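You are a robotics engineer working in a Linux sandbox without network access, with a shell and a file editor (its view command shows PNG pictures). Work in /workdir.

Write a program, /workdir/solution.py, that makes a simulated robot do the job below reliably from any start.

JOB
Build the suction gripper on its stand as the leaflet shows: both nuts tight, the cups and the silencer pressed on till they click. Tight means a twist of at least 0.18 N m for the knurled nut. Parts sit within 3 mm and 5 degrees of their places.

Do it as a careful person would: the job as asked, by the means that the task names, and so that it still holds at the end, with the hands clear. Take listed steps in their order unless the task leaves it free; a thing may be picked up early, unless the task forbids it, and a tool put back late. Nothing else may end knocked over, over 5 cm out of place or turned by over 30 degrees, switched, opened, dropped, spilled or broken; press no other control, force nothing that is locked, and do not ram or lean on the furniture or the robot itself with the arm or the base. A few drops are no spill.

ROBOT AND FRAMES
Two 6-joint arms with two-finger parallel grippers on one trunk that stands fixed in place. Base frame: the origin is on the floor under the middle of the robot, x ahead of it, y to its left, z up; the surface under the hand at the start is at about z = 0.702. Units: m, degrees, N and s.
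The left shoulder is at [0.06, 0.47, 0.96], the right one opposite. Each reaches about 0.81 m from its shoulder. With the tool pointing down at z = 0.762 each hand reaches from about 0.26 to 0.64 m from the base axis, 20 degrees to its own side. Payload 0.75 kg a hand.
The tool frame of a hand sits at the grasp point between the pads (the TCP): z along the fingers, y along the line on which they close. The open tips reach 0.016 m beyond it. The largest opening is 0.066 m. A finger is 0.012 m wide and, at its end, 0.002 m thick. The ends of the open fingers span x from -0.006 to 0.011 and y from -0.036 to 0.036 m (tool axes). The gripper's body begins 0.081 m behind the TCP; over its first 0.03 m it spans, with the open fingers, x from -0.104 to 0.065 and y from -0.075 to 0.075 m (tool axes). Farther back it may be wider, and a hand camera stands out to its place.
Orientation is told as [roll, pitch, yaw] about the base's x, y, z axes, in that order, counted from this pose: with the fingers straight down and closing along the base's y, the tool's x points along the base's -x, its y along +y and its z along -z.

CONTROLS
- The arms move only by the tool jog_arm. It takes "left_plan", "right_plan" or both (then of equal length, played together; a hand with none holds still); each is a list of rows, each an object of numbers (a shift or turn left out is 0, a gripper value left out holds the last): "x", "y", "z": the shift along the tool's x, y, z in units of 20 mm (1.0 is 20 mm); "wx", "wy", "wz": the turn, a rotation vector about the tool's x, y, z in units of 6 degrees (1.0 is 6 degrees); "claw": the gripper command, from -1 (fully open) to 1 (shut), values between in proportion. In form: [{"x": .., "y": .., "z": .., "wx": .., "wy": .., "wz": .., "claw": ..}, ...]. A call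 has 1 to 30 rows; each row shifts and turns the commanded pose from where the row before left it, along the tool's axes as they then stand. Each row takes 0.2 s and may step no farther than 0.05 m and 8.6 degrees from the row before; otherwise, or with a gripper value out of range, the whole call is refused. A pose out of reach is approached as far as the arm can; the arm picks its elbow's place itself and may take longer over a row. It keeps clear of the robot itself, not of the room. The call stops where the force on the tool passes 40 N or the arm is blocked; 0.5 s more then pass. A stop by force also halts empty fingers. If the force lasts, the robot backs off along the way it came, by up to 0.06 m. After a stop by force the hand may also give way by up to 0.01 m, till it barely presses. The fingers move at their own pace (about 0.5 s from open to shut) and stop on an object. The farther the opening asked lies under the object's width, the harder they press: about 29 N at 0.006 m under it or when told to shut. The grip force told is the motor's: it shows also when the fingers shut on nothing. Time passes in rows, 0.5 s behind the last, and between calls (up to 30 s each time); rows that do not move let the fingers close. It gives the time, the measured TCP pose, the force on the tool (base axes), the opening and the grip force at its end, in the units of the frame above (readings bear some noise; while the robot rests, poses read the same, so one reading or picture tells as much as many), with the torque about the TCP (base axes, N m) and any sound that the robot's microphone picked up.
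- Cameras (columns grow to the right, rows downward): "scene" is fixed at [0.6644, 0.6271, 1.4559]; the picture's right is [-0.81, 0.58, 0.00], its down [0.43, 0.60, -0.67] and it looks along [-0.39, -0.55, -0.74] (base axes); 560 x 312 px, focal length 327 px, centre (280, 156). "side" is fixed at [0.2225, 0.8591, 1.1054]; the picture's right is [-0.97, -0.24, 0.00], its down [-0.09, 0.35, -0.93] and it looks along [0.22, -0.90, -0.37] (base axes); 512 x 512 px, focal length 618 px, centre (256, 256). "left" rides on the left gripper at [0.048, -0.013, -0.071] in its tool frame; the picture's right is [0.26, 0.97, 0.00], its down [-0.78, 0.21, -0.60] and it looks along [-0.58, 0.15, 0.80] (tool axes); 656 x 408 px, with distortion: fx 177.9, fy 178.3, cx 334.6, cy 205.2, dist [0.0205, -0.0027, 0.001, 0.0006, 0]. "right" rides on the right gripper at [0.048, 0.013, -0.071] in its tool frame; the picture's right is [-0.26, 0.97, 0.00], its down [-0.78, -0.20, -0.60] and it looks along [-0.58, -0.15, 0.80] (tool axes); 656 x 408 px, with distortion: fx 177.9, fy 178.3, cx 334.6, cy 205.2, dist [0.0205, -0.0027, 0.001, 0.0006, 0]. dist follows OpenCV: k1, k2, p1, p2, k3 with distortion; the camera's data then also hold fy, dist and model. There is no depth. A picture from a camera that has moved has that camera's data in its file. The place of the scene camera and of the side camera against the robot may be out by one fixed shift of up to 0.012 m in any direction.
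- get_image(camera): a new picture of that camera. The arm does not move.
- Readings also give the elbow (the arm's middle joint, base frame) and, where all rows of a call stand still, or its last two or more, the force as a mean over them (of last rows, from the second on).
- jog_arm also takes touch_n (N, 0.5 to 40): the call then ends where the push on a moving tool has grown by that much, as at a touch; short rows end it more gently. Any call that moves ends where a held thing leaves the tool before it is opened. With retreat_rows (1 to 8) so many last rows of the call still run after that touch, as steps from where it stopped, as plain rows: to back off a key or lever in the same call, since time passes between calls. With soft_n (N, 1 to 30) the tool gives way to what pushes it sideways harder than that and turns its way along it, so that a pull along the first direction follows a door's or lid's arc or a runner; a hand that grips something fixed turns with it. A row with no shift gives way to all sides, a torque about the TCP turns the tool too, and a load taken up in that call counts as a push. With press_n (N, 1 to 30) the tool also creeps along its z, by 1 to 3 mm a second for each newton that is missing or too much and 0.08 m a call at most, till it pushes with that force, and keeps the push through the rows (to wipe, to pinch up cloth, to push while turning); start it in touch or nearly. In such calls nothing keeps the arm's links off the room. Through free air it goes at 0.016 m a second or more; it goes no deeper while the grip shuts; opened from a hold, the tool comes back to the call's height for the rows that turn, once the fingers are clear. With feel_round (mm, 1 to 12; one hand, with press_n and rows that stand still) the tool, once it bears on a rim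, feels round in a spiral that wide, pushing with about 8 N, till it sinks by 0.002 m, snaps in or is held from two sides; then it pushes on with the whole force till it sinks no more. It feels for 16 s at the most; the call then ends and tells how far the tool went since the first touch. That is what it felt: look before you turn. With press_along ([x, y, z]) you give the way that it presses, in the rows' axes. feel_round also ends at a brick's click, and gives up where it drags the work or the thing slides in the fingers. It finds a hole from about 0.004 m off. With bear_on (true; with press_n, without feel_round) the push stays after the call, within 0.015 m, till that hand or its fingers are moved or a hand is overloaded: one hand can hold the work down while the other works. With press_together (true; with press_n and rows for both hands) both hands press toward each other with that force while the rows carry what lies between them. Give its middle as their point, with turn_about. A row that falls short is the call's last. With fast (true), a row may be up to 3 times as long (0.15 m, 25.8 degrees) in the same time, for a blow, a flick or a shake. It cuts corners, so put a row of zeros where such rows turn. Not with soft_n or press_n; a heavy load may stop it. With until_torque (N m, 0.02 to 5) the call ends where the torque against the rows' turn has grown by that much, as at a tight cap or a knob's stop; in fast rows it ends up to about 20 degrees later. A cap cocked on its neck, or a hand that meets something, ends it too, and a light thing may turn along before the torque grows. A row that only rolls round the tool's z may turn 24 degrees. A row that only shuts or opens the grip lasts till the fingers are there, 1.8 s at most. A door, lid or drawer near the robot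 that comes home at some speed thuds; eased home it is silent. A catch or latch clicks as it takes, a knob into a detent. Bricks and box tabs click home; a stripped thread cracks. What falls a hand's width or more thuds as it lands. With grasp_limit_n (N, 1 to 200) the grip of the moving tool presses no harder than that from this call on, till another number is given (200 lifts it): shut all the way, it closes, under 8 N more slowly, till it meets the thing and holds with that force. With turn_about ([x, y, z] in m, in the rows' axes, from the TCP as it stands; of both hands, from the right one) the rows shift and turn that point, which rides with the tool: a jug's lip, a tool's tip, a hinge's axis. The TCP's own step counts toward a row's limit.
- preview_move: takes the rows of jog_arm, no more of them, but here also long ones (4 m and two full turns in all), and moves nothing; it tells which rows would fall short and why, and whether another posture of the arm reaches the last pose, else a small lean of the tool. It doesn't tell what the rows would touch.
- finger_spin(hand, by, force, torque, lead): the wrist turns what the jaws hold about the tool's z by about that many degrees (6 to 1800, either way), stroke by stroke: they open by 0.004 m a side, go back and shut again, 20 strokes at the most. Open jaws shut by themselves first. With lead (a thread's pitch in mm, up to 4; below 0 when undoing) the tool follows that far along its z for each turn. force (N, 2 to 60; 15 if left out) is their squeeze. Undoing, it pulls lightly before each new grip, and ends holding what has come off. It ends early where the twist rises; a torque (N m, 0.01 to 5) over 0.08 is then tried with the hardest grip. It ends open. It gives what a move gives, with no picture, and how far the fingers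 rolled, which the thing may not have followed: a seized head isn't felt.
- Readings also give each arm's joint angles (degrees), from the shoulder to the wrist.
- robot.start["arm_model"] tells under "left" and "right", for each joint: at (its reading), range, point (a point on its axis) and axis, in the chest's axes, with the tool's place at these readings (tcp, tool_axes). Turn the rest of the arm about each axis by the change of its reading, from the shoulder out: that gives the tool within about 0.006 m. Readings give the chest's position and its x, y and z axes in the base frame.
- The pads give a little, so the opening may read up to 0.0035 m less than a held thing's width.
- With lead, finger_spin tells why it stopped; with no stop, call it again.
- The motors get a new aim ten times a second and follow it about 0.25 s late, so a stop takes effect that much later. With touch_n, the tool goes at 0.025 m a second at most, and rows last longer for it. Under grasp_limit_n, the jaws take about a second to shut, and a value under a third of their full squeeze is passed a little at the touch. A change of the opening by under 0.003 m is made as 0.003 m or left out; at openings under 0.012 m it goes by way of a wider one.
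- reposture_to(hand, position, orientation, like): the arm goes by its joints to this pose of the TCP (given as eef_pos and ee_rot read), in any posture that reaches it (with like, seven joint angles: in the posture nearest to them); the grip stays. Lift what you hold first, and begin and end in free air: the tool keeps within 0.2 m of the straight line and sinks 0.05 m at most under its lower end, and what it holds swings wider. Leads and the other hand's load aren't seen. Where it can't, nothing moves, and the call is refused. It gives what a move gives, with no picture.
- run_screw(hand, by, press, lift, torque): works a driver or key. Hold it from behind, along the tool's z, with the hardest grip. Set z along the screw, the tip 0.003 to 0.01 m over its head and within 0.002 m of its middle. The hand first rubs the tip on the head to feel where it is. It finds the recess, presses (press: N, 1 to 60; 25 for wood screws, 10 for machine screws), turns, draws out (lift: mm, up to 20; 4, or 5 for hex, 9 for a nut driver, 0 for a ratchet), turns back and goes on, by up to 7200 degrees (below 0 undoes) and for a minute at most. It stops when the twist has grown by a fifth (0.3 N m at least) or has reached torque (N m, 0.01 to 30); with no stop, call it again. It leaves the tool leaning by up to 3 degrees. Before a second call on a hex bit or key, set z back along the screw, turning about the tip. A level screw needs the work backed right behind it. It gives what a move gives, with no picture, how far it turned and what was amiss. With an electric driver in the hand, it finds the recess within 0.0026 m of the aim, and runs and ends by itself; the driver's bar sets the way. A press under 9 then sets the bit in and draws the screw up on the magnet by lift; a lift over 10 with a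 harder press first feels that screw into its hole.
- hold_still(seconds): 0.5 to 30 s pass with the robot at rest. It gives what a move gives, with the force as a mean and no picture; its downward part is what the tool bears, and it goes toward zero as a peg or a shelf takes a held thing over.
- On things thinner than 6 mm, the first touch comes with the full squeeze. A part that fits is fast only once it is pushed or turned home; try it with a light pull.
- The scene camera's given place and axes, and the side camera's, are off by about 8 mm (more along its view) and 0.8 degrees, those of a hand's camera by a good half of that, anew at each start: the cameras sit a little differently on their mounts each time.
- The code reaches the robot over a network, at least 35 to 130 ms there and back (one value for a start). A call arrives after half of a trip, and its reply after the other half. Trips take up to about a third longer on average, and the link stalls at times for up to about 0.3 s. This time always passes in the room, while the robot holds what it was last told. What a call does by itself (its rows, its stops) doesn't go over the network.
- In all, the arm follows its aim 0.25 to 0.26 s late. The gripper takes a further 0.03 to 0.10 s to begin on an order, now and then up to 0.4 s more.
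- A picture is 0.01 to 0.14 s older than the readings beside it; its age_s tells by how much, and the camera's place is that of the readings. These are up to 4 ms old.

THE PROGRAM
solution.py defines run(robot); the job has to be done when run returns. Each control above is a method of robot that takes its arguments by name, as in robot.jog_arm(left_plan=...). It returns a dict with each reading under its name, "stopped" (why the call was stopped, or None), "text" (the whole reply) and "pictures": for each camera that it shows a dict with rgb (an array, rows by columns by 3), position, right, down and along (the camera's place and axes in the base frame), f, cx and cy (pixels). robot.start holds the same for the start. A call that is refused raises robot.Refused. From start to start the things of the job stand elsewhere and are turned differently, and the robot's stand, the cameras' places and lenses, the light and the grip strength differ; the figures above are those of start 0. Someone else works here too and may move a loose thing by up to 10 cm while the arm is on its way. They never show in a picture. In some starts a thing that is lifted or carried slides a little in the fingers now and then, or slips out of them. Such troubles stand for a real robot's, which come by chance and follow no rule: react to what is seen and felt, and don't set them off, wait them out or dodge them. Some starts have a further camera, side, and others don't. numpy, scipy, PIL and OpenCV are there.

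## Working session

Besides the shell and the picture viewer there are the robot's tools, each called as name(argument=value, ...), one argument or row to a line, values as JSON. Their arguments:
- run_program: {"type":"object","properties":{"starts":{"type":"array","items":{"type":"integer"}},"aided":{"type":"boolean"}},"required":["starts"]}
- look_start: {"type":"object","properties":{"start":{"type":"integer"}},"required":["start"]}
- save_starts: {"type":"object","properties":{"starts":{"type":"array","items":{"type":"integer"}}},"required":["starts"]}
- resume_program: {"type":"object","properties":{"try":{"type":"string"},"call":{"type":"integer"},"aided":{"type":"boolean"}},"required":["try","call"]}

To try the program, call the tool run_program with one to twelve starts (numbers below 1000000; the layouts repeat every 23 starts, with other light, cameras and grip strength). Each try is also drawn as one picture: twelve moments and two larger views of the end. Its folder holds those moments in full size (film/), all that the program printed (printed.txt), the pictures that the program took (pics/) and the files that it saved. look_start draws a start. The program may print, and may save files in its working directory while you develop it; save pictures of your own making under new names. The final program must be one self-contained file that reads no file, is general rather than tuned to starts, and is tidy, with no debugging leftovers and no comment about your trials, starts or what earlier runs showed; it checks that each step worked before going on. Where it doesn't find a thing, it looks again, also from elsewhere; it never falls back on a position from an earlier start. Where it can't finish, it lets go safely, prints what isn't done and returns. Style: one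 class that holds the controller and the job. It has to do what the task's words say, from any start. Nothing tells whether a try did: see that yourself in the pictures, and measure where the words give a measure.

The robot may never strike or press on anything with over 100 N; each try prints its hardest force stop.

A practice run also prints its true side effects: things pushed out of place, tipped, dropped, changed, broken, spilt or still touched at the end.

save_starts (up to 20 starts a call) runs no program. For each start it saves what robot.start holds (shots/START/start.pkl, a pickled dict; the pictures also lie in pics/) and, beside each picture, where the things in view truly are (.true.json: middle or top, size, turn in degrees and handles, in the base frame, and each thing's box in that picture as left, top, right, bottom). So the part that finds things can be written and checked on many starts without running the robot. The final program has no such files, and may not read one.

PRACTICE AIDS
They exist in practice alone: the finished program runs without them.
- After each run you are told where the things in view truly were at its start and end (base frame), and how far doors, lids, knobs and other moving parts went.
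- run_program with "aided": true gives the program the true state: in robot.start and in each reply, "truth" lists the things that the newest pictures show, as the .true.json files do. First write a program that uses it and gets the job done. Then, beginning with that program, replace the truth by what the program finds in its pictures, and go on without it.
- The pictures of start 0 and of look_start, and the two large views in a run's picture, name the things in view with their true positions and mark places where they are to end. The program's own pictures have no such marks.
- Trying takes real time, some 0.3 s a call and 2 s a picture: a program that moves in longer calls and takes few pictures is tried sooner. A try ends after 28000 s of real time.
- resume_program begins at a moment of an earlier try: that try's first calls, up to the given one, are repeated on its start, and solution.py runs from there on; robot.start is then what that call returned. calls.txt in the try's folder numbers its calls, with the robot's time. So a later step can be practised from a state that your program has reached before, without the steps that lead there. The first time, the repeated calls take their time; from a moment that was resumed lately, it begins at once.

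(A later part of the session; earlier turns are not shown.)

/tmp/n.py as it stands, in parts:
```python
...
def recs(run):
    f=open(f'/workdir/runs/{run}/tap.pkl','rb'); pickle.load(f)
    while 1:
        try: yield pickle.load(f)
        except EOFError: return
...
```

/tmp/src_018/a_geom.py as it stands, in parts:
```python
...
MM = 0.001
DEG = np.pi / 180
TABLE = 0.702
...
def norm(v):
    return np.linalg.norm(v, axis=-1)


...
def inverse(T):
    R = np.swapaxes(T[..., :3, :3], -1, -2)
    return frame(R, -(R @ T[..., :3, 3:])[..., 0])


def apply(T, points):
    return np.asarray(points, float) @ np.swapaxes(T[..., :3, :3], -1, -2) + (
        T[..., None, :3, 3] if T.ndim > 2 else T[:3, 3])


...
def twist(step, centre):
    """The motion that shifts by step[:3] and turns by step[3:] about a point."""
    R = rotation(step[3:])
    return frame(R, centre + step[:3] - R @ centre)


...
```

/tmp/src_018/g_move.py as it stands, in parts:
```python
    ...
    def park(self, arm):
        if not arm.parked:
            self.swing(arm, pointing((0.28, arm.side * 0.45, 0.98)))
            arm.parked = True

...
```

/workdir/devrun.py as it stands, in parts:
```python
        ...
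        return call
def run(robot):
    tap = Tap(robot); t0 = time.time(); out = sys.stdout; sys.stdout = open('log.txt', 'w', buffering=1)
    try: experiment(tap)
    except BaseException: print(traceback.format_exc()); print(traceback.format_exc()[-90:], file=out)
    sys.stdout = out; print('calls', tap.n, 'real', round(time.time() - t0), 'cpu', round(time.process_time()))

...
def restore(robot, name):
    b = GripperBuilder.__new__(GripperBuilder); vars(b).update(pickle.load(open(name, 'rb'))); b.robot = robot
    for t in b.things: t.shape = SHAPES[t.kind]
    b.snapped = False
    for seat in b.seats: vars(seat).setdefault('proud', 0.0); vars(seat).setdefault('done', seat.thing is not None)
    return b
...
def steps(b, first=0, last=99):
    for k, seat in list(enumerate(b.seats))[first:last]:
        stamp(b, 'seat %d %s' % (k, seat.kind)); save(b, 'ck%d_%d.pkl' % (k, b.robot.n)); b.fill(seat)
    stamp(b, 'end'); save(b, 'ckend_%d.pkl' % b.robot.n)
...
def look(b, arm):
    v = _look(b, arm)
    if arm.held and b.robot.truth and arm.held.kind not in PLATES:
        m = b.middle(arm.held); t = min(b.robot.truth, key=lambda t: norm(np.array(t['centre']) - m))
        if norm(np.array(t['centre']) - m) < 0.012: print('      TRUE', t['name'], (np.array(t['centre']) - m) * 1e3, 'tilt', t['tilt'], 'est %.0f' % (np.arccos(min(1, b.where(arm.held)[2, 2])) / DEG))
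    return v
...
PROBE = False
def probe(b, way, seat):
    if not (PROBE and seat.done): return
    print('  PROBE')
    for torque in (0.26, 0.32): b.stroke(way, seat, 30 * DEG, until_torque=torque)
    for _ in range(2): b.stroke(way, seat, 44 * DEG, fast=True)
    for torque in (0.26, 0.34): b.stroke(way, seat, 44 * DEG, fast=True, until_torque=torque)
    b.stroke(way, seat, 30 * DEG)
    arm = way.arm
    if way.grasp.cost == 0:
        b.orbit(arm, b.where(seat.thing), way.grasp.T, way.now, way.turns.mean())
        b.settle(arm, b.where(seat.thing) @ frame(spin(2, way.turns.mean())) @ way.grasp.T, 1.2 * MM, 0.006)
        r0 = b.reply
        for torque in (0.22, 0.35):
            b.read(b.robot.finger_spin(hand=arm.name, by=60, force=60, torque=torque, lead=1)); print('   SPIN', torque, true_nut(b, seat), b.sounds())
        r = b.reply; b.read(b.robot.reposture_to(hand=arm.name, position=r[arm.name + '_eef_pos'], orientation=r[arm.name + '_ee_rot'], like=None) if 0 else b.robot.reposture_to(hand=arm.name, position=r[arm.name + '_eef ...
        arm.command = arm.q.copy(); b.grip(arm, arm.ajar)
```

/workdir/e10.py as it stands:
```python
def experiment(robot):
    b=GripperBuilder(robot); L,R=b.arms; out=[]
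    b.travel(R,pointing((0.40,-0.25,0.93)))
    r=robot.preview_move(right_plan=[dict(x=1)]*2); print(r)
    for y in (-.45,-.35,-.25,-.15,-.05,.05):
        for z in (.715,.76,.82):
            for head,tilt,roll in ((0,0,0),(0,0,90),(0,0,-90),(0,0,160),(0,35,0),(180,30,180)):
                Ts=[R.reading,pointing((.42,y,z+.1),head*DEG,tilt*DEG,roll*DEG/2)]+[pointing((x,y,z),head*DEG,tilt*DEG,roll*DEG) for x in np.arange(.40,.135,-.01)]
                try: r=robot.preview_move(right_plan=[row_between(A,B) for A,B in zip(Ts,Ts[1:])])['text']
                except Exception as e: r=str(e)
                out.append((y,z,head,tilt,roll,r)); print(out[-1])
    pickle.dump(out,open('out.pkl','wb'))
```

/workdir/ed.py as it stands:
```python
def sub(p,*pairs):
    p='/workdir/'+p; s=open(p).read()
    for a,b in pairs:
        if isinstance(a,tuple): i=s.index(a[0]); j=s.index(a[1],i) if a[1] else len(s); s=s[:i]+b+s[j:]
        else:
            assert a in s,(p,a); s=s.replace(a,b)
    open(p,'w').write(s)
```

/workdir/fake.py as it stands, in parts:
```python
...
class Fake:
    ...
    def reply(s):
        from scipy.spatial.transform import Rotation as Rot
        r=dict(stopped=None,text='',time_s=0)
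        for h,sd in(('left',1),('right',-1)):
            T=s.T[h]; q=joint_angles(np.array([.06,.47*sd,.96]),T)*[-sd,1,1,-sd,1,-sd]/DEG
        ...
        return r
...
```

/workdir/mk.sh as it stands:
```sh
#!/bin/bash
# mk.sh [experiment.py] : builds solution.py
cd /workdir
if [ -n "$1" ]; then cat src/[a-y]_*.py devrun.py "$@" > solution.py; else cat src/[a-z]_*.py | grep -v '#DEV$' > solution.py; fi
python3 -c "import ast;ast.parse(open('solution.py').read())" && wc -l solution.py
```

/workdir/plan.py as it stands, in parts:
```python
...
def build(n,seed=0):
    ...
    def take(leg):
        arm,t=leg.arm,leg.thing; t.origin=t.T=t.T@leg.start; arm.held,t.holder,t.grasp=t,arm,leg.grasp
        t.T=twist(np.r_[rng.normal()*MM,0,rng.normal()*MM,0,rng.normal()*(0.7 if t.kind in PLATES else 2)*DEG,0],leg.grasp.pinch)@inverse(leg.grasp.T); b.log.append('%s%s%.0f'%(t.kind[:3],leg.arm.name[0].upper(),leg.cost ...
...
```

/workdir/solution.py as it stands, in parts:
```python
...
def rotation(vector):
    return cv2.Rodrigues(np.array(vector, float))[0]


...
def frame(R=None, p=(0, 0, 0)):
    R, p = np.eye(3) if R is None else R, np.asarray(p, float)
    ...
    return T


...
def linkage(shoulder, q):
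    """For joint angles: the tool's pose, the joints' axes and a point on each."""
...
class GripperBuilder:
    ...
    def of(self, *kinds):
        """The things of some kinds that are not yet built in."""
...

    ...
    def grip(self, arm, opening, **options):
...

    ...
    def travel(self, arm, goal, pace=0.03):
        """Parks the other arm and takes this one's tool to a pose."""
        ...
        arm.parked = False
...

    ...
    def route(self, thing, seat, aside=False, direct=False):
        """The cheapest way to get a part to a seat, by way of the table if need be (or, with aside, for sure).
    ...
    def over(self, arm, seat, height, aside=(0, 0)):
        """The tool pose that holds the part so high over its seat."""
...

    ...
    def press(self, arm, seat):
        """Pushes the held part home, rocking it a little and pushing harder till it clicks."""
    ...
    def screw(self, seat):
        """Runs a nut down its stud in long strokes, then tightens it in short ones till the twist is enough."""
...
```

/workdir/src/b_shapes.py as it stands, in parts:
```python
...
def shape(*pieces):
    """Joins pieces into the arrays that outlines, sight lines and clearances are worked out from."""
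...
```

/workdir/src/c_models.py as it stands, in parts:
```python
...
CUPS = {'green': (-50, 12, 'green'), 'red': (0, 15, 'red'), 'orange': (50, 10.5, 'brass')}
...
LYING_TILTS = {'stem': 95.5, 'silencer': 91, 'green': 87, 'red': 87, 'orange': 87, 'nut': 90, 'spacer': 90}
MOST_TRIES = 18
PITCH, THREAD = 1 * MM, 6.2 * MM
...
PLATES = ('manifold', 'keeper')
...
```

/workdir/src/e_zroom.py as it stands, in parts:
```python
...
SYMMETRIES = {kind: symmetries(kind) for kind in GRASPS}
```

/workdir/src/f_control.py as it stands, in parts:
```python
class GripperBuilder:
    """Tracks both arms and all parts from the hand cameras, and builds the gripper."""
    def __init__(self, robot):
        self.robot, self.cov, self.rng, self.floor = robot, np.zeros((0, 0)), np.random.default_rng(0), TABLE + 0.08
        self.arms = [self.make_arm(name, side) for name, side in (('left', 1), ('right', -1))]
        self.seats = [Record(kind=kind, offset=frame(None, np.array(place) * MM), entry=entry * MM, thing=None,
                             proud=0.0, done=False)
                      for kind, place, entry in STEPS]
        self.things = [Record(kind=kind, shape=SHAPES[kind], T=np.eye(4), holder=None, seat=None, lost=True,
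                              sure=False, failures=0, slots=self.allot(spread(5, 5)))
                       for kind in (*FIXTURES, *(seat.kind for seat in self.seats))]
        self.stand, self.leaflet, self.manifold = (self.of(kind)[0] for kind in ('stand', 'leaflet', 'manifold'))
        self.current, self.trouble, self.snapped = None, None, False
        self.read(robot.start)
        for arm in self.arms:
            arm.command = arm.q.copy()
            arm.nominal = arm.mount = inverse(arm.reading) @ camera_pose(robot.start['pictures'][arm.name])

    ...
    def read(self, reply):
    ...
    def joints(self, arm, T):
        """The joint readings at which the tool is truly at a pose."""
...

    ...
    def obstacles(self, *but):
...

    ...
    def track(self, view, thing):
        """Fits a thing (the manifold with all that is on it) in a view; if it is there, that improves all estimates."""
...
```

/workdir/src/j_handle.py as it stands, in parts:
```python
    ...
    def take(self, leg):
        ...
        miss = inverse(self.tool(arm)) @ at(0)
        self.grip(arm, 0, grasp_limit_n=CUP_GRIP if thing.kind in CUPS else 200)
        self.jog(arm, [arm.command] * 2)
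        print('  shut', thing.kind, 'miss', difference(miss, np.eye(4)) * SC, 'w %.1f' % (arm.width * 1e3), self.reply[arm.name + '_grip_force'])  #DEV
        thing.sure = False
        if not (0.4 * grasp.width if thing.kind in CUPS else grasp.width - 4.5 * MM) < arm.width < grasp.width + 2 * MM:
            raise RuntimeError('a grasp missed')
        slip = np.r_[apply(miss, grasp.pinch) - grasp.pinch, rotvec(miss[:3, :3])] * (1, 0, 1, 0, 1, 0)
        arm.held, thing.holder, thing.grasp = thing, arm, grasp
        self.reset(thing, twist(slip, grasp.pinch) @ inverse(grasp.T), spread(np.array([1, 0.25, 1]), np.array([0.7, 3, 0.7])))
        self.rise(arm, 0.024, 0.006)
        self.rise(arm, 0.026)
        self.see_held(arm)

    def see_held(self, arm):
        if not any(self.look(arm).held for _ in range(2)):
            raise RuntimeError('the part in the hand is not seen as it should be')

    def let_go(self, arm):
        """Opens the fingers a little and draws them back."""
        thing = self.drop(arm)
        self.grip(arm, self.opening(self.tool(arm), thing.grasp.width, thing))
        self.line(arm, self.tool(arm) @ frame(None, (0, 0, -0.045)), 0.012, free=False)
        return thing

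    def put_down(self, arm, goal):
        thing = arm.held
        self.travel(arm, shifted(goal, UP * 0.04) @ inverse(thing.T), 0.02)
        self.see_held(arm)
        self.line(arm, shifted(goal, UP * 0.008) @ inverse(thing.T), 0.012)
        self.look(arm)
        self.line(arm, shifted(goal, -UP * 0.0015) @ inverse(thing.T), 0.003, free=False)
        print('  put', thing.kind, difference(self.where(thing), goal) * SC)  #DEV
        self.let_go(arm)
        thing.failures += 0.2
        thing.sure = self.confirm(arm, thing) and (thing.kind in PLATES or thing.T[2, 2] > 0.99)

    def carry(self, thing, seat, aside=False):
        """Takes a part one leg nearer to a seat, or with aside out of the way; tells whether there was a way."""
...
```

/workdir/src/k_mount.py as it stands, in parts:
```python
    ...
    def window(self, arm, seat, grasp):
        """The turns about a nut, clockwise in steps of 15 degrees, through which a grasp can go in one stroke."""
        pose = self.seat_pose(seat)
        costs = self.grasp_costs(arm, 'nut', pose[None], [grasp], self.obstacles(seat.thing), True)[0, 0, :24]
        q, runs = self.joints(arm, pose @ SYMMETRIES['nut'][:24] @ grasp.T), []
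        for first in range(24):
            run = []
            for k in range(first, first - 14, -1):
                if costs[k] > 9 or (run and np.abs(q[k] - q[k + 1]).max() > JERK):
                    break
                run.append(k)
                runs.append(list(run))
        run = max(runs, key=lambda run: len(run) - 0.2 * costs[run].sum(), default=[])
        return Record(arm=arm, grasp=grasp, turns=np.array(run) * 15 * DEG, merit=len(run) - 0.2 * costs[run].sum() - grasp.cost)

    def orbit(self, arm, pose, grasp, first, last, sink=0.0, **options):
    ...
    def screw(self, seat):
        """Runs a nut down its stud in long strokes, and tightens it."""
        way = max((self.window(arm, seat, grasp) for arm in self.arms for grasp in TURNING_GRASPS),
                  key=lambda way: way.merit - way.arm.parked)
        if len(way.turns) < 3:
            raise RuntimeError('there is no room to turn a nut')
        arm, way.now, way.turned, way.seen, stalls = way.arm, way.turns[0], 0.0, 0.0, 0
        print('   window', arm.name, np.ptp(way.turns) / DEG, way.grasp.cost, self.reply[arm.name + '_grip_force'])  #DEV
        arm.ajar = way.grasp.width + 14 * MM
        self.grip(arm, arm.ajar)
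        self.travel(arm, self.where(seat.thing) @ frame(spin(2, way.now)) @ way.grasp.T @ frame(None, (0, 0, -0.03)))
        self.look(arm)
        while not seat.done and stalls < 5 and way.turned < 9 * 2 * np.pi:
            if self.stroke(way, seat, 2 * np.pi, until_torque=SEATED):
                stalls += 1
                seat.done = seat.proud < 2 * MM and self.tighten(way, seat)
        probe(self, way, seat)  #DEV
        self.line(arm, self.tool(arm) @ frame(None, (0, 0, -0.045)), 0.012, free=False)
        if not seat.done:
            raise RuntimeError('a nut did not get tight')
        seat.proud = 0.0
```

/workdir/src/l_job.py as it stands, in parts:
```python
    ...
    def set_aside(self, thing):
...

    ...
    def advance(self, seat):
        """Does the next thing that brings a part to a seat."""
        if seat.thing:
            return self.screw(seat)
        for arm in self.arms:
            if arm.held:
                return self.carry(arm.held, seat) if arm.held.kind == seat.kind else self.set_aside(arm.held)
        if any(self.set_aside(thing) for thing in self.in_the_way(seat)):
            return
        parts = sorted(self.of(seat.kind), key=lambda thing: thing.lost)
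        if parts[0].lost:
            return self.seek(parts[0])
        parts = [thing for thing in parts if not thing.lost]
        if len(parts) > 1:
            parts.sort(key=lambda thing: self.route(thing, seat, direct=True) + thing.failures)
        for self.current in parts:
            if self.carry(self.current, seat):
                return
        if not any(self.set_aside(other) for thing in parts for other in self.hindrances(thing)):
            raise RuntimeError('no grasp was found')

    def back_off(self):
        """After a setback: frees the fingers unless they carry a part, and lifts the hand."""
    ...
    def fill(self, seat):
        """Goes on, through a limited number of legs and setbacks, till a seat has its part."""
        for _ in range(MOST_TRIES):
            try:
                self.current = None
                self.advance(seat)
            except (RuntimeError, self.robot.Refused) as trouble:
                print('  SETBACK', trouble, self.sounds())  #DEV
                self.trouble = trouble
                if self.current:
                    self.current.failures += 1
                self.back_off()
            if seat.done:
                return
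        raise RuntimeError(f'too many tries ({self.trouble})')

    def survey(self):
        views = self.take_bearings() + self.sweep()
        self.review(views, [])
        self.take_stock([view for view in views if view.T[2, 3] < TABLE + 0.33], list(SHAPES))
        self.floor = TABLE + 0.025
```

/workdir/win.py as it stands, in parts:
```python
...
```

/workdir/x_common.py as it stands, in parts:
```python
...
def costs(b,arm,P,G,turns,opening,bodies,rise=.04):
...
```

```bash
cd /workdir; python3 - <<'E'
from ed import sub
sub('src/k_mount.py',
("""        run = max(runs, key=lambda run: len(run) - 0.2 * costs[run].sum(), default=[])
        return Record(arm=arm, grasp=grasp, turns=np.array(run) * 15 * DEG, merit=len(run) - 0.2 * costs[run].sum() - grasp.cost)
""","""        merits = [4 * np.log(len(run) - 1) - 0.5 * costs[run].max() - 0.6 * grasp.cost if len(run) > 2 else -np.inf for run in runs]
        return Record(arm=arm, grasp=grasp, turns=np.array(runs[np.argmax(merits)]) * 15 * DEG, merit=max(merits))
"""),
("q, runs = self.joints(arm, pose @ SYMMETRIES['nut'][:24] @ grasp.T), []","q, runs = self.joints(arm, pose @ SYMMETRIES['nut'][:24] @ grasp.T), [[]]"),
("self.obstacles(seat.thing), True)","self.obstacles(seat.thing), 1)"),
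("key=lambda way: way.merit - way.arm.parked)","key=lambda way: way.merit - 0.3 * way.arm.parked)"))
E
python3 win.py | cut -c1-60; (timeout 500 python3 plan.py 6 7 2 17 1 5 > /tmp/w1.txt 2>&1 &) ; timeout 500 python3 plan.py 8 21 16 22 19 20 > /tmp/w2.txt 2>&1; sleep 20; cut -c1-520 /tmp/w1.txt /tmp/w2.txt
```

```text
[ 0.56 -0.04] right w 45 beta 20.0 seat [np.float64(9.4), np
[ 0.56 -0.22] right w 195 beta 0.0 seat [np.float64(inf), np
[0.56 0.21] left w 195 beta 0.0 seat [np.float64(1.5), np.fl
[0.56 0.03] right w 60 beta 45.0 seat [np.float64(inf), np.f
[0.56 0.11] left w 135 beta 20.0 seat [np.float64(1.7), np.f
[ 0.56 -0.07] right w 90 beta 30.0 seat [np.float64(inf), np
[0.56 0.06] left w 90 beta 30.0 seat [np.float64(2.1), np.fl
[ 0.56 -0.12] right w 135 beta 20.0 seat [np.float64(inf), n
[0.56 0.16] left w 195 beta 0.0 seat [np.float64(1.6), np.fl
[ 0.56 -0.02] right w 75 beta 40.0 seat [np.float64(inf), np
[0.56 0.01] left w 75 beta 40.0 seat [np.float64(3.1), np.fl
[ 0.56 -0.17] right w 195 beta 0.0 seat [np.float64(inf), np
[0.6  0.01] left w 45 beta 45.0 seat [np.float64(6.2), np.fl
[ 0.6  -0.17] right w 120 beta 20.0 seat [np.float64(inf), n
6 (0.555, np.float64(0.02)) ok cpu 10 redR8 v manL12l(45) steL2(28) steL3(37) steL5(47) steL2(17) steL2(33) steL3(42) spaL3(19) spaL9 v spaR3(18) keeR17 v keeL12(44) nutR12 v nutL4(19)w135/20 nutR18 _ nutR11 v nutR4(21)w90/30 greR6(49) redR3(39) oraR4(50) greR9 _ greR4(47) redR3(38) oraR4(56) silL10 _ silR4(50)
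7 (0.555, -0.03) ok cpu 12 oraR18s v nutR22e _ manL12 v manR8l(37) steL3(37) steL5(45) steL7 v steR3(28) steL2(28) steL3(40) steL6 v steR2(21) spaL3(17) spaL9 v spaR3(20) keeR8(40) nutR12 _ nutR11 v nutL4(20)w90/30 nutR7(51)w135/20 greR5(61) redR2(27) oraR2(27) greR8 _ greR4(45) redR2(29) oraR9 _ oraR4(41) silL10 _ silR4(50)
2 (0.505, -0.03) ok cpu 9 manL8 v manR3(30) steL2(28) steL3(37) steL6(53) steL2(20) steL3(31) steL4(43) spaL3(21) spaL8 v spaR3(9) keeR5(26) nutR9 v nutL3(17)w135/20 nutR7(50)w195/0 greR4(48) redR2(32) oraR4(53) greR11 _ greL3(45) redR2(17) oraR5(59) silL10 v silR1(22)
17 (0.555, np.float64(0.12)) ok cpu 8 manL8 v manL4(30) steL2(21) steL2(19) steL2(30) steL2(21) steL2(20) steL2(18) spaL2(11) spaL10(62) keeR13 v keeL9(41) nutR12 _ nutL5(49)w195/0 nutR8(45)w60/45 greR9 _ greL4(40) redL3(42) oraR6(55) greL8 _ greL3(47) redL3(39) oraR4(45) silL12 v silR3(33)
1 (0.505, np.float64(0.07)) ok cpu 13 redR8 v greR15e _ oraR17e _ manL3(20) steL2(19) steL2(19) steL2(30) steL2(19) steL2(19) steL2(18) spaL2(11) spaL8 v spaR3(18) keeR10 v redL6 v greR18e _ keeL5(15) nutR11 v nutL3(7)w195/0 nutR4(22)w90/20 greR9(49) redL2(19) oraR4(45) greR8(52) redR3(51) oraR9 _ oraR4(47) silL9 _ silR4(49)
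5 (0.555, np.float64(-0.03)) ok cpu 10 oraR10 v manL12 v manR8l(34) steL3(32) steL5(47) steL7 v steR3(30) steL2(30) steL4(40) steL7 v steR2(15) spaL3(29) spaL9 v spaR3(20) keeR9l(36) nutR10 v nutL4(30)w90/30 nutR3(19)w135/20 greR4(57) redR2(32) oraR2(31) greR6(58) redR2(32) oraR10 _ oraR4(45) silL10 _ silR5(45)
8 (0.505, 0.02) ok cpu 6 manL4(36) steL2(17) steL2(31) steL3(39) steL2(20) steL2(21) steL3(25) spaL2(13) spaL8 v spaR3(17) keeR5(40) nutR11 v nutL3(11)w195/0 nutR3(8)w150/20 greR5(52) redR2(26) oraR4(46) greR6(62) redR2(33) oraR9 _ oraR4(43) silL9 _ silR5(50)
21 (0.405, 0.02) FAIL 15 green too many tries (no grasp was found) cpu 8 manL3(10) steL2(23) steL2(21) steL2(18) steL2(17) steL2(20) steL2(20) spaL2(8) spaL7 v spaR3(9) keeR3(19) nutR8 v nutL3(12)w195/0 nutR7(31)w195/0 greR13 _ greR4(53) redR5(40) oraR4(44) ! ! ! ! ! ! ! ! ! ! ! ! ! ! ! ! ! !
16 (0.505, np.float64(0.02)) ok cpu 9 greR20se _ oraR14 _ manL4(41) steL2(20) steL2(33) steL3(42) steL2(21) steL2(22) steL3(32) spaL2(14) spaL8 v spaR3(18) keeR5(39) nutR11 v nutL3(11)w195/0 nutR3(7)w150/20 greR4(45) redR2(33) oraR4(51) greR8 _ greR4(44) redR2(30) oraR9 _ oraR4(46) silL9 _ silR5(50)
22 (0.555, -0.13) ok cpu 14 redR6 v manR10 v manR4(9) steL7 v steR2(30) steL6 v steR2(18) steL6 v steR2(20) steL6(49) steL6 v steR2(17) steL6 v steR2(21) spaL6(44) spaL9 v spaR3(7) keeR4(16) nutR24 _ nutR25 _ nutR18 v nutR19 v nutR10(20)w45/20 nutR4(17)w195/0 greR3(49) redR1(20) oraR4(50) greR5(61) redR2(20) oraR9 _ oraR4(46) silL10 _ silR4(53)
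19 (0.455, np.float64(0.07)) ok cpu 9 greR9 _ manL3(10) steL2(20) steL2(17) steL2(16) steL2(21) steL2(20) steL2(20) spaL2(9) spaL7 v spaR3(19) keeR5(40) nutR12 _ nutL5(48)w195/0 nutR3(8)w135/20 greR4(48) redL1(20) oraL9 _ oraL4(47) greR5(50) redR2(31) oraR9 _ oraR4(48) silL9 _ silR4(51)
20 (0.505, np.float64(0.02)) ok cpu 7 manL6(31) steL2(18) steL2(32) steL3(38) steL2(16) steL2(22) steL3(33) spaL2(7) spaL8 v spaR3(21) keeR5(40) nutR9 v nutL3(17)w195/0 nutR3(12)w135/10 greR4(50) redR2(29) oraR4(55) greL5(58) redR10 _ redL3(48) oraR5(62) silL10 _ silR5(49)
```

```bash
cd /workdir; python3 - <<'E'
from ed import sub
sub('src/j_handle.py',
(('    def see_held(','    def let_go('),'''    def see_held(self, arm):
        """Finds in a new picture how the part sits in the fingers; a setback if that has changed much."""
        thing, before = arm.held, arm.held.T
        view = self.look(arm)
        view = view if view.held else self.look(arm)
        for angle in np.radians([20, -20, 40, -40, 60, -60, 85, -85]):
            if not view.held:
                thing.T = twist(np.eye(6)[4] * angle, thing.grasp.pinch) @ before
                view.held = self.track(view, thing)
        if not view.held:
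            thing.T, thing.unseen = before, thing.unseen + 1
            raise RuntimeError('the part in the hand is not seen as it should be')
        if norm(apply(thing.T, thing.shape.centre) - apply(before, thing.shape.centre)) > 6 * MM or thing.T[:3, 2] @ before[:3, 2] < 0.985:
            raise RuntimeError('a part has moved in the fingers')

'''),
("arm.held, thing.holder, thing.grasp = thing, arm, grasp","arm.held, thing.holder, thing.grasp, thing.unseen = thing, arm, grasp, 0"),
("""inverse(thing.T), 0.02)
        self.see_held(arm)
""","""inverse(thing.T), 0.02)
        if not thing.unseen:
            self.see_held(arm)
"""))
sub('src/l_job.py',
("return self.carry(arm.held, seat) if arm.held.kind == seat.kind else self.set_aside(arm.held)","""fit_for_seat = arm.held.kind == seat.kind and arm.held.unseen < 2
                return self.carry(arm.held, seat) if fit_for_seat else self.set_aside(arm.held)"""),
("""        for _ in range(MOST_TRIES):
            try:""","""        for _ in range(MOST_TRIES):
            if self.reply['time_s'] > self.deadline:
                raise RuntimeError(f'the time ran out ({self.trouble})')
            try:"""),
("""        self.floor = TABLE + 0.025
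""","""        self.floor = TABLE + 0.025

    def withdraw(self):
        \"\"\"Puts down what the hands still hold and takes them clear of the work.\"\"\"
        for arm in self.arms:
            for _ in range(3):
                try:
                    if arm.held:
                        arm.held.unseen += 1
                        self.set_aside(arm.held)
                    self.park(arm)
                    break
                except (RuntimeError, self.robot.Refused):
                    self.back_off()

    def build(self):
        \"\"\"Does the leaflet's steps in their order, and says what is left if one cannot be done.\"\"\"
        try:
            self.survey()
            for seat in self.seats:
                self.fill(seat)
        except (RuntimeError, self.robot.Refused) as trouble:
            print(f'Stopped: {trouble}. Not done:', ', '.join(seat.kind for seat in self.seats if not seat.done))
        self.withdraw()
"""))
sub('src/f_control.py',("        self.current, self.trouble, self.snapped = None, None, False\n","        self.current, self.trouble, self.snapped = None, None, False\n        self.deadline = robot.start['time_s'] + MOST_SECONDS\n"))
sub('src/c_models.py',("MOST_TRIES = 18","MOST_TRIES, MOST_SECONDS = 18, 7000"))
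sub('plan.py',("arm.held,t.holder,t.grasp=t,arm,leg.grasp","arm.held,t.holder,t.grasp,t.unseen=t,arm,leg.grasp,0"))
sub('devrun.py',("    b.snapped = False\n","    b.snapped = False; b.deadline = 1e9\n    for t in b.things: vars(t).setdefault('unseen', 0)\n"),
("b.read(b.robot.reposture_to(hand=arm.name, position=r[arm.name + '_eef_pos'], orientation=r[arm.name + '_ee_rot'], like=None) if 0 else b.robot.reposture_to(hand=arm.name, position=r[arm.name + '_eef_pos'], orientation=r[arm.name + '_ee_rot']))",
 "b.read(b.robot.reposture_to(hand=arm.name, position=r[arm.name + '_eef_pos'], orientation=r[arm.name + '_ee_rot'], like=r[arm.name + '_joint angles']))"),
("    if way.grasp.cost == 0:\n","    if way.grasp.cost == 0 and seat is b.seats[11]:\n"))
open('src/z_run.py','w').write('''

def run(robot):
    GripperBuilder(robot).build()
''')
open('e14.py','w').write('''LIMIT=5700; PROBE=True
def experiment(robot):
    b=GripperBuilder(robot); b.survey(); failed=[]
    for k,seat in enumerate(b.seats):
        b.deadline=b.reply['time_s']+{'nut':800,'manifold':600}.get(seat.kind,400)
        if seat.kind in CUPS and not b.seats[1+k-12].done: continue
        try: steps(b,k,k+1)
        except RuntimeError as e:
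            print('FAILED',k,e); failed.append(k)
            if seat.kind in PLATES: break
    b.withdraw(); print('ALL FAILED',failed); print('failed',failed,file=sys.__stdout__)
''')
E
python3 - <<'E'
import sys; sys.path.insert(0,'/tmp')
from n import *
r=next(r for r in recs('020_start3') if r['name']=='jog_arm')['r']; print(r['left_joint angles'])
E
sed -n 15,25p e2.py | cut -c1-220; cat fake.py | head -50; grep -n "STEM_SEATS\|CUPS.items" src/c_models.py
```

```text
[5.2, -25.5, 0.0, 129.7, 1.3, 74.7, 2.3]
    e.go('right',tool([0.4,-0.1,0.9],30,25))
    q=ik('right',e.cmd['right'])
    for k in range(6):
        for d in [2,-.3,-.3,-.3,-.3,-.3,-.3,-.3,.3,.3,.3,.3,.3,.3]:
            q=q.copy(); q[k]+=np.radians(d); e.goq('right',q); e.log[-1]['tag']='fric'; e.log[-1]['k']=k
    r=robot.reposture_to(hand='right',position=[0.4,-0.2,0.9],orientation=[0,-20,20]); print(r['text'][:60],r['right_eef_pos'],r['right_ee_rot'],e.r['time_s'])
    r=robot.reposture_to(hand='right',position=[0.4,-0.2,0.9],orientation=[0,-20,20]); print(r['text'][:60],r['right_eef_pos'],r['right_ee_rot'])
    r=robot.reposture_to(hand='right',position=[0.4,-0.2,0.89],orientation=[0,-20,20]); print(r['text'][:60],r['right_eef_pos'],r['right_ee_rot'])
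    for i in range(3):
        r=robot.hold_still(seconds=3); print(r['time_s'],r['right_eef_pos'],r['right_ee_rot'],r['right_wrist_force'])
    print(r['text'])
# kinematic stand-in, only to catch coding errors
from vdev import *
class Fake:
    class Refused(Exception): pass
    def __init__(s,n):
        s.start=pickle.load(open(f'/workdir/shots/{n}/start.pkl','rb')); s.start['truth']=truth(n); s.T={h:rpose(s.start,h) for h in('left','right')}; s.w={h:.066 for h in s.T}
    def reply(s):
        from scipy.spatial.transform import Rotation as Rot
        r=dict(stopped=None,text='',time_s=0)
        for h,sd in(('left',1),('right',-1)):
            T=s.T[h]; q=joint_angles(np.array([.06,.47*sd,.96]),T)*[-sd,1,1,-sd,1,-sd]/DEG
            r.update({h+'_eef_pos':T[:3,3].copy(),h+'_ee_rot':Rot.from_matrix(T[:3,:3]@DOWNWARD).as_euler('xyz',True),h+'_joint angles':np.insert(q,2,0),h+'_grip_width':s.w[h],h+'_wrist_force':[0,0,0],h+'_moment':[0,0,0],h+'_grip_force':0})
        return r
    def jog_arm(s,**kw):
        for h in s.T:
            for r in kw.get(h+'_plan',[]):
                d=np.array([r.get(k,0) for k in('x','y','z')])*.02; w=np.array([r.get(k,0) for k in('wx','wy','wz')])*6*DEG
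                assert norm(d)<=.05 and norm(w)<=8.6*DEG,(d,w); s.T[h]=s.T[h]@frame(rotation(w),d); s.w[h]=(1-r['claw'])*.033
        return s.reply()
    def get_image(s,camera):
        p=dict(s.start['pictures'][camera]); C=s.T[camera]@inverse(rpose(s.start,camera))@camera_pose(p)
        p.update(position=C[:3,3],right=C[:3,0],down=C[:3,1],along=C[:3,2]); return dict(pictures={camera:p})
if __name__=='__main__':
    os.chdir('/tmp'); g={}; exec(open('/workdir/solution.py').read(),g)
    for n in map(int,sys.argv[1:]): os.makedirs(f'/tmp/x_start{n}',exist_ok=True); os.chdir(f'/tmp/x_start{n}'); g['run'](Fake(n%23))
3:STEM_SEATS = [(x, y) for y in (17, -17) for x in (-50, 0, 50)]
21:         *[('stem', (x, y, 4), 18) for x, y in STEM_SEATS],
25:         *[(kind, (x, y, 67.3), 10.3) for y in (17, -17) for kind, (x, _, _) in CUPS.items()],
37:        **{kind: cup(lip, paint) for kind, (_, lip, paint) in CUPS.items()},
46:                          *[hole(x, y, 22, 12.15) for x, y in STEM_SEATS],
49:                        *[hole(x, y, 8, 13) for x, y in STEM_SEATS], *[hole(x, 0, 8, 7) for x in STUDS]),
```

```bash
cd /workdir; python3 - <<'E'
from ed import sub
sub('devrun.py',("r = b.reply; b.read(b.robot.reposture_to","r, q = b.reply, arm.q.copy(); b.read(b.robot.reposture_to"),("arm.command = arm.q.copy(); b.grip(arm, arm.ajar)","arm.command = q; b.grip(arm, arm.ajar)"))
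sub('e14.py',("        except RuntimeError as e:\n","        except Exception as e:\n            if not isinstance(e,RuntimeError): print(traceback.format_exc())\n"))
E
./mk.sh e14.py; cat > /tmp/f.py <<'E'
import sys; sys.path.insert(0,'/workdir')
from fake import *
g={'__name__':'x'}; exec(open('/workdir/solution.py').read(),g); os.chdir('/tmp')
class F(Fake):
    n=0; truth=[]
    def jog_arm(s,**kw):
        k=3 if kw.get('fast') else 1
        for h in s.T:
            for r in kw.get(h+'_plan',[]):
                d=np.array([r.get(k,0) for k in('x','y','z')])*.02; w=np.array([r.get(k,0) for k in('wx','wy','wz')])*6*DEG
                assert norm(d)<=.05*k and norm(w)<=8.6*DEG*k,(d,w); s.T[h]=s.T[h]@frame(rotation(w),d); s.w[h]=max((1-r['claw'])*.033,.0245)
        s.n+=1; r=s.reply()
        if 'until_torque' in kw and s.n>90: r['stopped']='stopped in row 3: the torque grew'
        return r
    def get_image(s,camera): return dict(Fake.get_image(s,camera),text='taken')
    def finger_spin(s,**k): return s.reply()
    reposture_to=finger_spin
f=F(3); b=g['restore'](f,'/workdir/runs/020_start3/ckend_1154.pkl')
for a in b.arms: f.T[a.name]=linkage(a.shoulder,a.command).T
b.read(f.reply()); s=b.seats[10]; s.done=False; s.proud=.0062; b.seats[11],b.seats[10]=b.seats[10],b.seats[11]
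b.screw(s); print(s.done)
s=b.seats[14]; t=b.of('red')[0]; leg=b.route(t,s); a=leg.arm; a.held,t.holder,t.grasp,t.unseen,t.origin=t,a,leg.grasp,0,t.T; t.T=inverse(leg.grasp.T); t.T=t.T@inverse(b.route(t,s).turn)
b.travel(a,b.over(a,s,.005))
for fn in (lambda:b.press(a,s),lambda:b.see_held(a),b.withdraw):
    try: fn()
    except RuntimeError as e: print('ERR',e)
E
python3 /tmp/f.py 2>&1 | grep -v "BAD\|#" | cut -c1-150 | tail -62
```

```text
2016 solution.py
   window left 195.0 0.0 0
   stroke 194/195 h 6.2 w 24.5 24.5 {'until_torque': 0.14} [ 5.03  0.14 12.83] 0  [] []
   stroke 195/195 h 5.7 w 24.5 24.5 {'until_torque': 0.14} [ 4.91  0.06 12.82] 0  [] []
  CHECK nut q 0.03 [-0.57 -0.23 -3.17  1.68  0.13 -0.01]
   stroke 195/195 h 5.1 w 24.5 24.5 {'until_torque': 0.14} [ 4.86  0.1  12.77] 0  [] []
   stroke 195/195 h 4.6 w 24.5 24.5 {'until_torque': 0.14} [ 4.85  0.11 12.77] 0  [] []
  CHECK nut q -0.22 [-0.25  0.34 -2.06  0.31 -0.67  0.01]
   stroke 195/195 h 4.0 w 24.5 24.5 {'until_torque': 0.14} [ 4.85  0.11 12.77] 0  [] []
   stroke 195/195 h 3.5 w 24.5 24.5 {'until_torque': 0.14} [ 4.86  0.11 12.77] 0  [] []
  CHECK nut q -0.14 [-0.38  0.13 -0.46  0.43 -0.84 -0.  ]
   stroke 195/195 h 3.0 w 24.5 24.5 {'until_torque': 0.14} [ 4.86  0.1  12.77] 0  [] []
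   stroke 195/195 h 2.4 w 24.5 24.5 {'until_torque': 0.14} [ 4.87  0.09 12.77] 0  [] []
  CHECK nut q 0.04 [-0.65 -0.25 -3.21  1.45  0.38 -0.  ]
   stroke 195/195 h 1.9 w 24.5 24.5 {'until_torque': 0.14} [ 4.88  0.09 12.77] 0  [] []
   stroke 195/195 h 1.3 w 24.5 24.5 {'until_torque': 0.14} [ 4.89  0.08 12.77] 0  [] []
  CHECK nut q -0.10 [-0.29  0.24 -0.24  0.82 -1.62 -0.01]
   stroke 195/195 h 0.8 w 24.5 24.5 {'until_torque': 0.14} [ 4.89  0.08 13.06] 0  [] []
   stroke 195/195 h 0.3 w 24.5 24.5 {'until_torque': 0.14} [ 4.9   0.07 13.6 ] 0  [] []
  CHECK nut q 0.05 [-0.61 -0.18 -3.26  1.86  0.19 -0.01]
   stroke 195/195 h 0.0 w 24.5 24.5 {'until_torque': 0.14} [ 4.9   0.07 13.85] 0  [] []
   stroke 195/195 h 0.0 w 24.5 24.5 {'until_torque': 0.14} [ 4.9   0.07 13.85] 0  [] []
  CHECK nut q -0.25 [-0.45 -0.12 -2.54  0.88  0.32 -0.  ]
   stroke 195/195 h 0.0 w 24.5 24.5 {'until_torque': 0.14} [ 4.9   0.07 13.85] 0  [] []
   stroke 195/195 h 0.0 w 24.5 24.5 {'until_torque': 0.14} [ 4.9   0.07 13.85] 0  [] []
  CHECK nut q 0.04 [-0.61 -0.22 -3.07  1.7   0.1  -0.01]
   stroke 195/195 h 0.0 w 24.5 24.5 {'until_torque': 0.14} [ 4.9   0.07 13.85] 0  [] []
Traceback (most recent call last):
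  File "/tmp/f.py", line 21, in <module>
    b.screw(s); print(s.done)
    ~~~~~~~^^^
  File "<string>", line 1809, in screw
RuntimeError: a nut did not get tight
```

```bash
cd /workdir; sed -i 's/s.n>90/s.n>8/; s/s.proud=.0062/s.proud=.001/' /tmp/f.py; python3 /tmp/f.py 2>&1 | grep -v "BAD\|#" | cut -c1-150 | tail -42
```

```text
   window left 195.0 0.0 0
   stroke 194/195 h 1.0 w 24.5 24.5 {'until_torque': 0.14} [ 5.13  0.06 12.92] 0  [] []
   stroke 195/195 h 0.5 w 24.5 24.5 {'until_torque': 0.14} [ 5.   -0.02 13.46] 0 in row 3: the torque grew [] []
  CHECK nut q -0.08 [-0.83  0.9   0.04  1.34  2.26 -0.01]
   stroke 30/30 h 0.0 w 24.5 24.5 {} [ 2.97 -2.47 14.02] 0  [] []
   stroke 30/30 h 0.0 w 24.5 24.5 {} [ 2.95 -2.45 14.02] 0  [] []
   stroke 30/30 h 0.0 w 24.5 24.5 {} [ 2.94 -2.44 14.02] 0  [] []
   stroke 30/30 h 0.0 w 24.5 24.5 {} [ 2.94 -2.44 14.02] 0  [] []
   stroke 30/30 h 0.0 w 24.5 24.5 {} [ 2.93 -2.43 14.02] 0  [] []
   stroke 30/30 h 0.0 w 24.5 24.5 {'until_torque': 0.2} [ 2.93 -2.43 14.02] 0 in row 3: the torque grew [] []
   stroke 30/30 h 0.0 w 24.5 24.5 {} [ 2.93 -2.43 14.02] 0  [] []
  PROBE
   stroke 30/30 h 0.0 w 24.5 24.5 {'until_torque': 0.26} [ 2.93 -2.43 14.02] 0 in row 3: the torque grew [] []
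   stroke 30/30 h 0.0 w 24.5 24.5 {'until_torque': 0.32} [ 2.93 -2.43 14.02] 0 in row 3: the torque grew [] []
   stroke 44/44 h 0.0 w 24.5 24.5 {'fast': True} [ 2.93 -2.43 14.01] 0  [] []
   stroke 44/44 h 0.0 w 24.5 24.5 {'fast': True} [ 2.93 -2.43 14.01] 0  [] []
   stroke 44/44 h 0.0 w 24.5 24.5 {'fast': True, 'until_torque': 0.26} [ 2.93 -2.43 14.01] 0 in row 3: the torque grew [] []
  CHECK nut q -0.06 [-0.91  0.67 -0.3  -0.18  3.03  0.02]
   stroke 44/44 h 0.0 w 24.5 24.5 {'fast': True, 'until_torque': 0.34} [ 2.93 -2.43 14.01] 0 in row 3: the torque grew [] []
   stroke 30/30 h 0.0 w 24.5 24.5 {} [ 2.93 -2.43 14.02] 0  [] []
   SPIN 0.22 [] []
   SPIN 0.35 [] []
True
  route red [390.6  -83.68 718.12] 2.0 right skew 0 toll 0.0 beta 30 h 17 seat
  route red held 1.1 right skew 0 toll 0.0 beta 27 h 17 seat
   pull 33.53341094155504 [0, 0, 0] []
   press 14 2 [ 0.2  -4.14  3.48  0.1  -0.17  0.15] [0, 0, 0] []
   press 19 2 [ 3.23 -5.52  9.61  0.55 -0.61  0.07] [0, 0, 0] []
ERR a part did not click
ERR the part in the hand is not seen as it should be
  route red held 5.7 right skew 0 toll 0.0 beta 27 h 17 (array([ 351.17, -220.  ,  702.  ]), array([0., 0., 1.]))
  put red [-2.5  -5.58 -3.43 -0.31  0.55 -0.59]
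```

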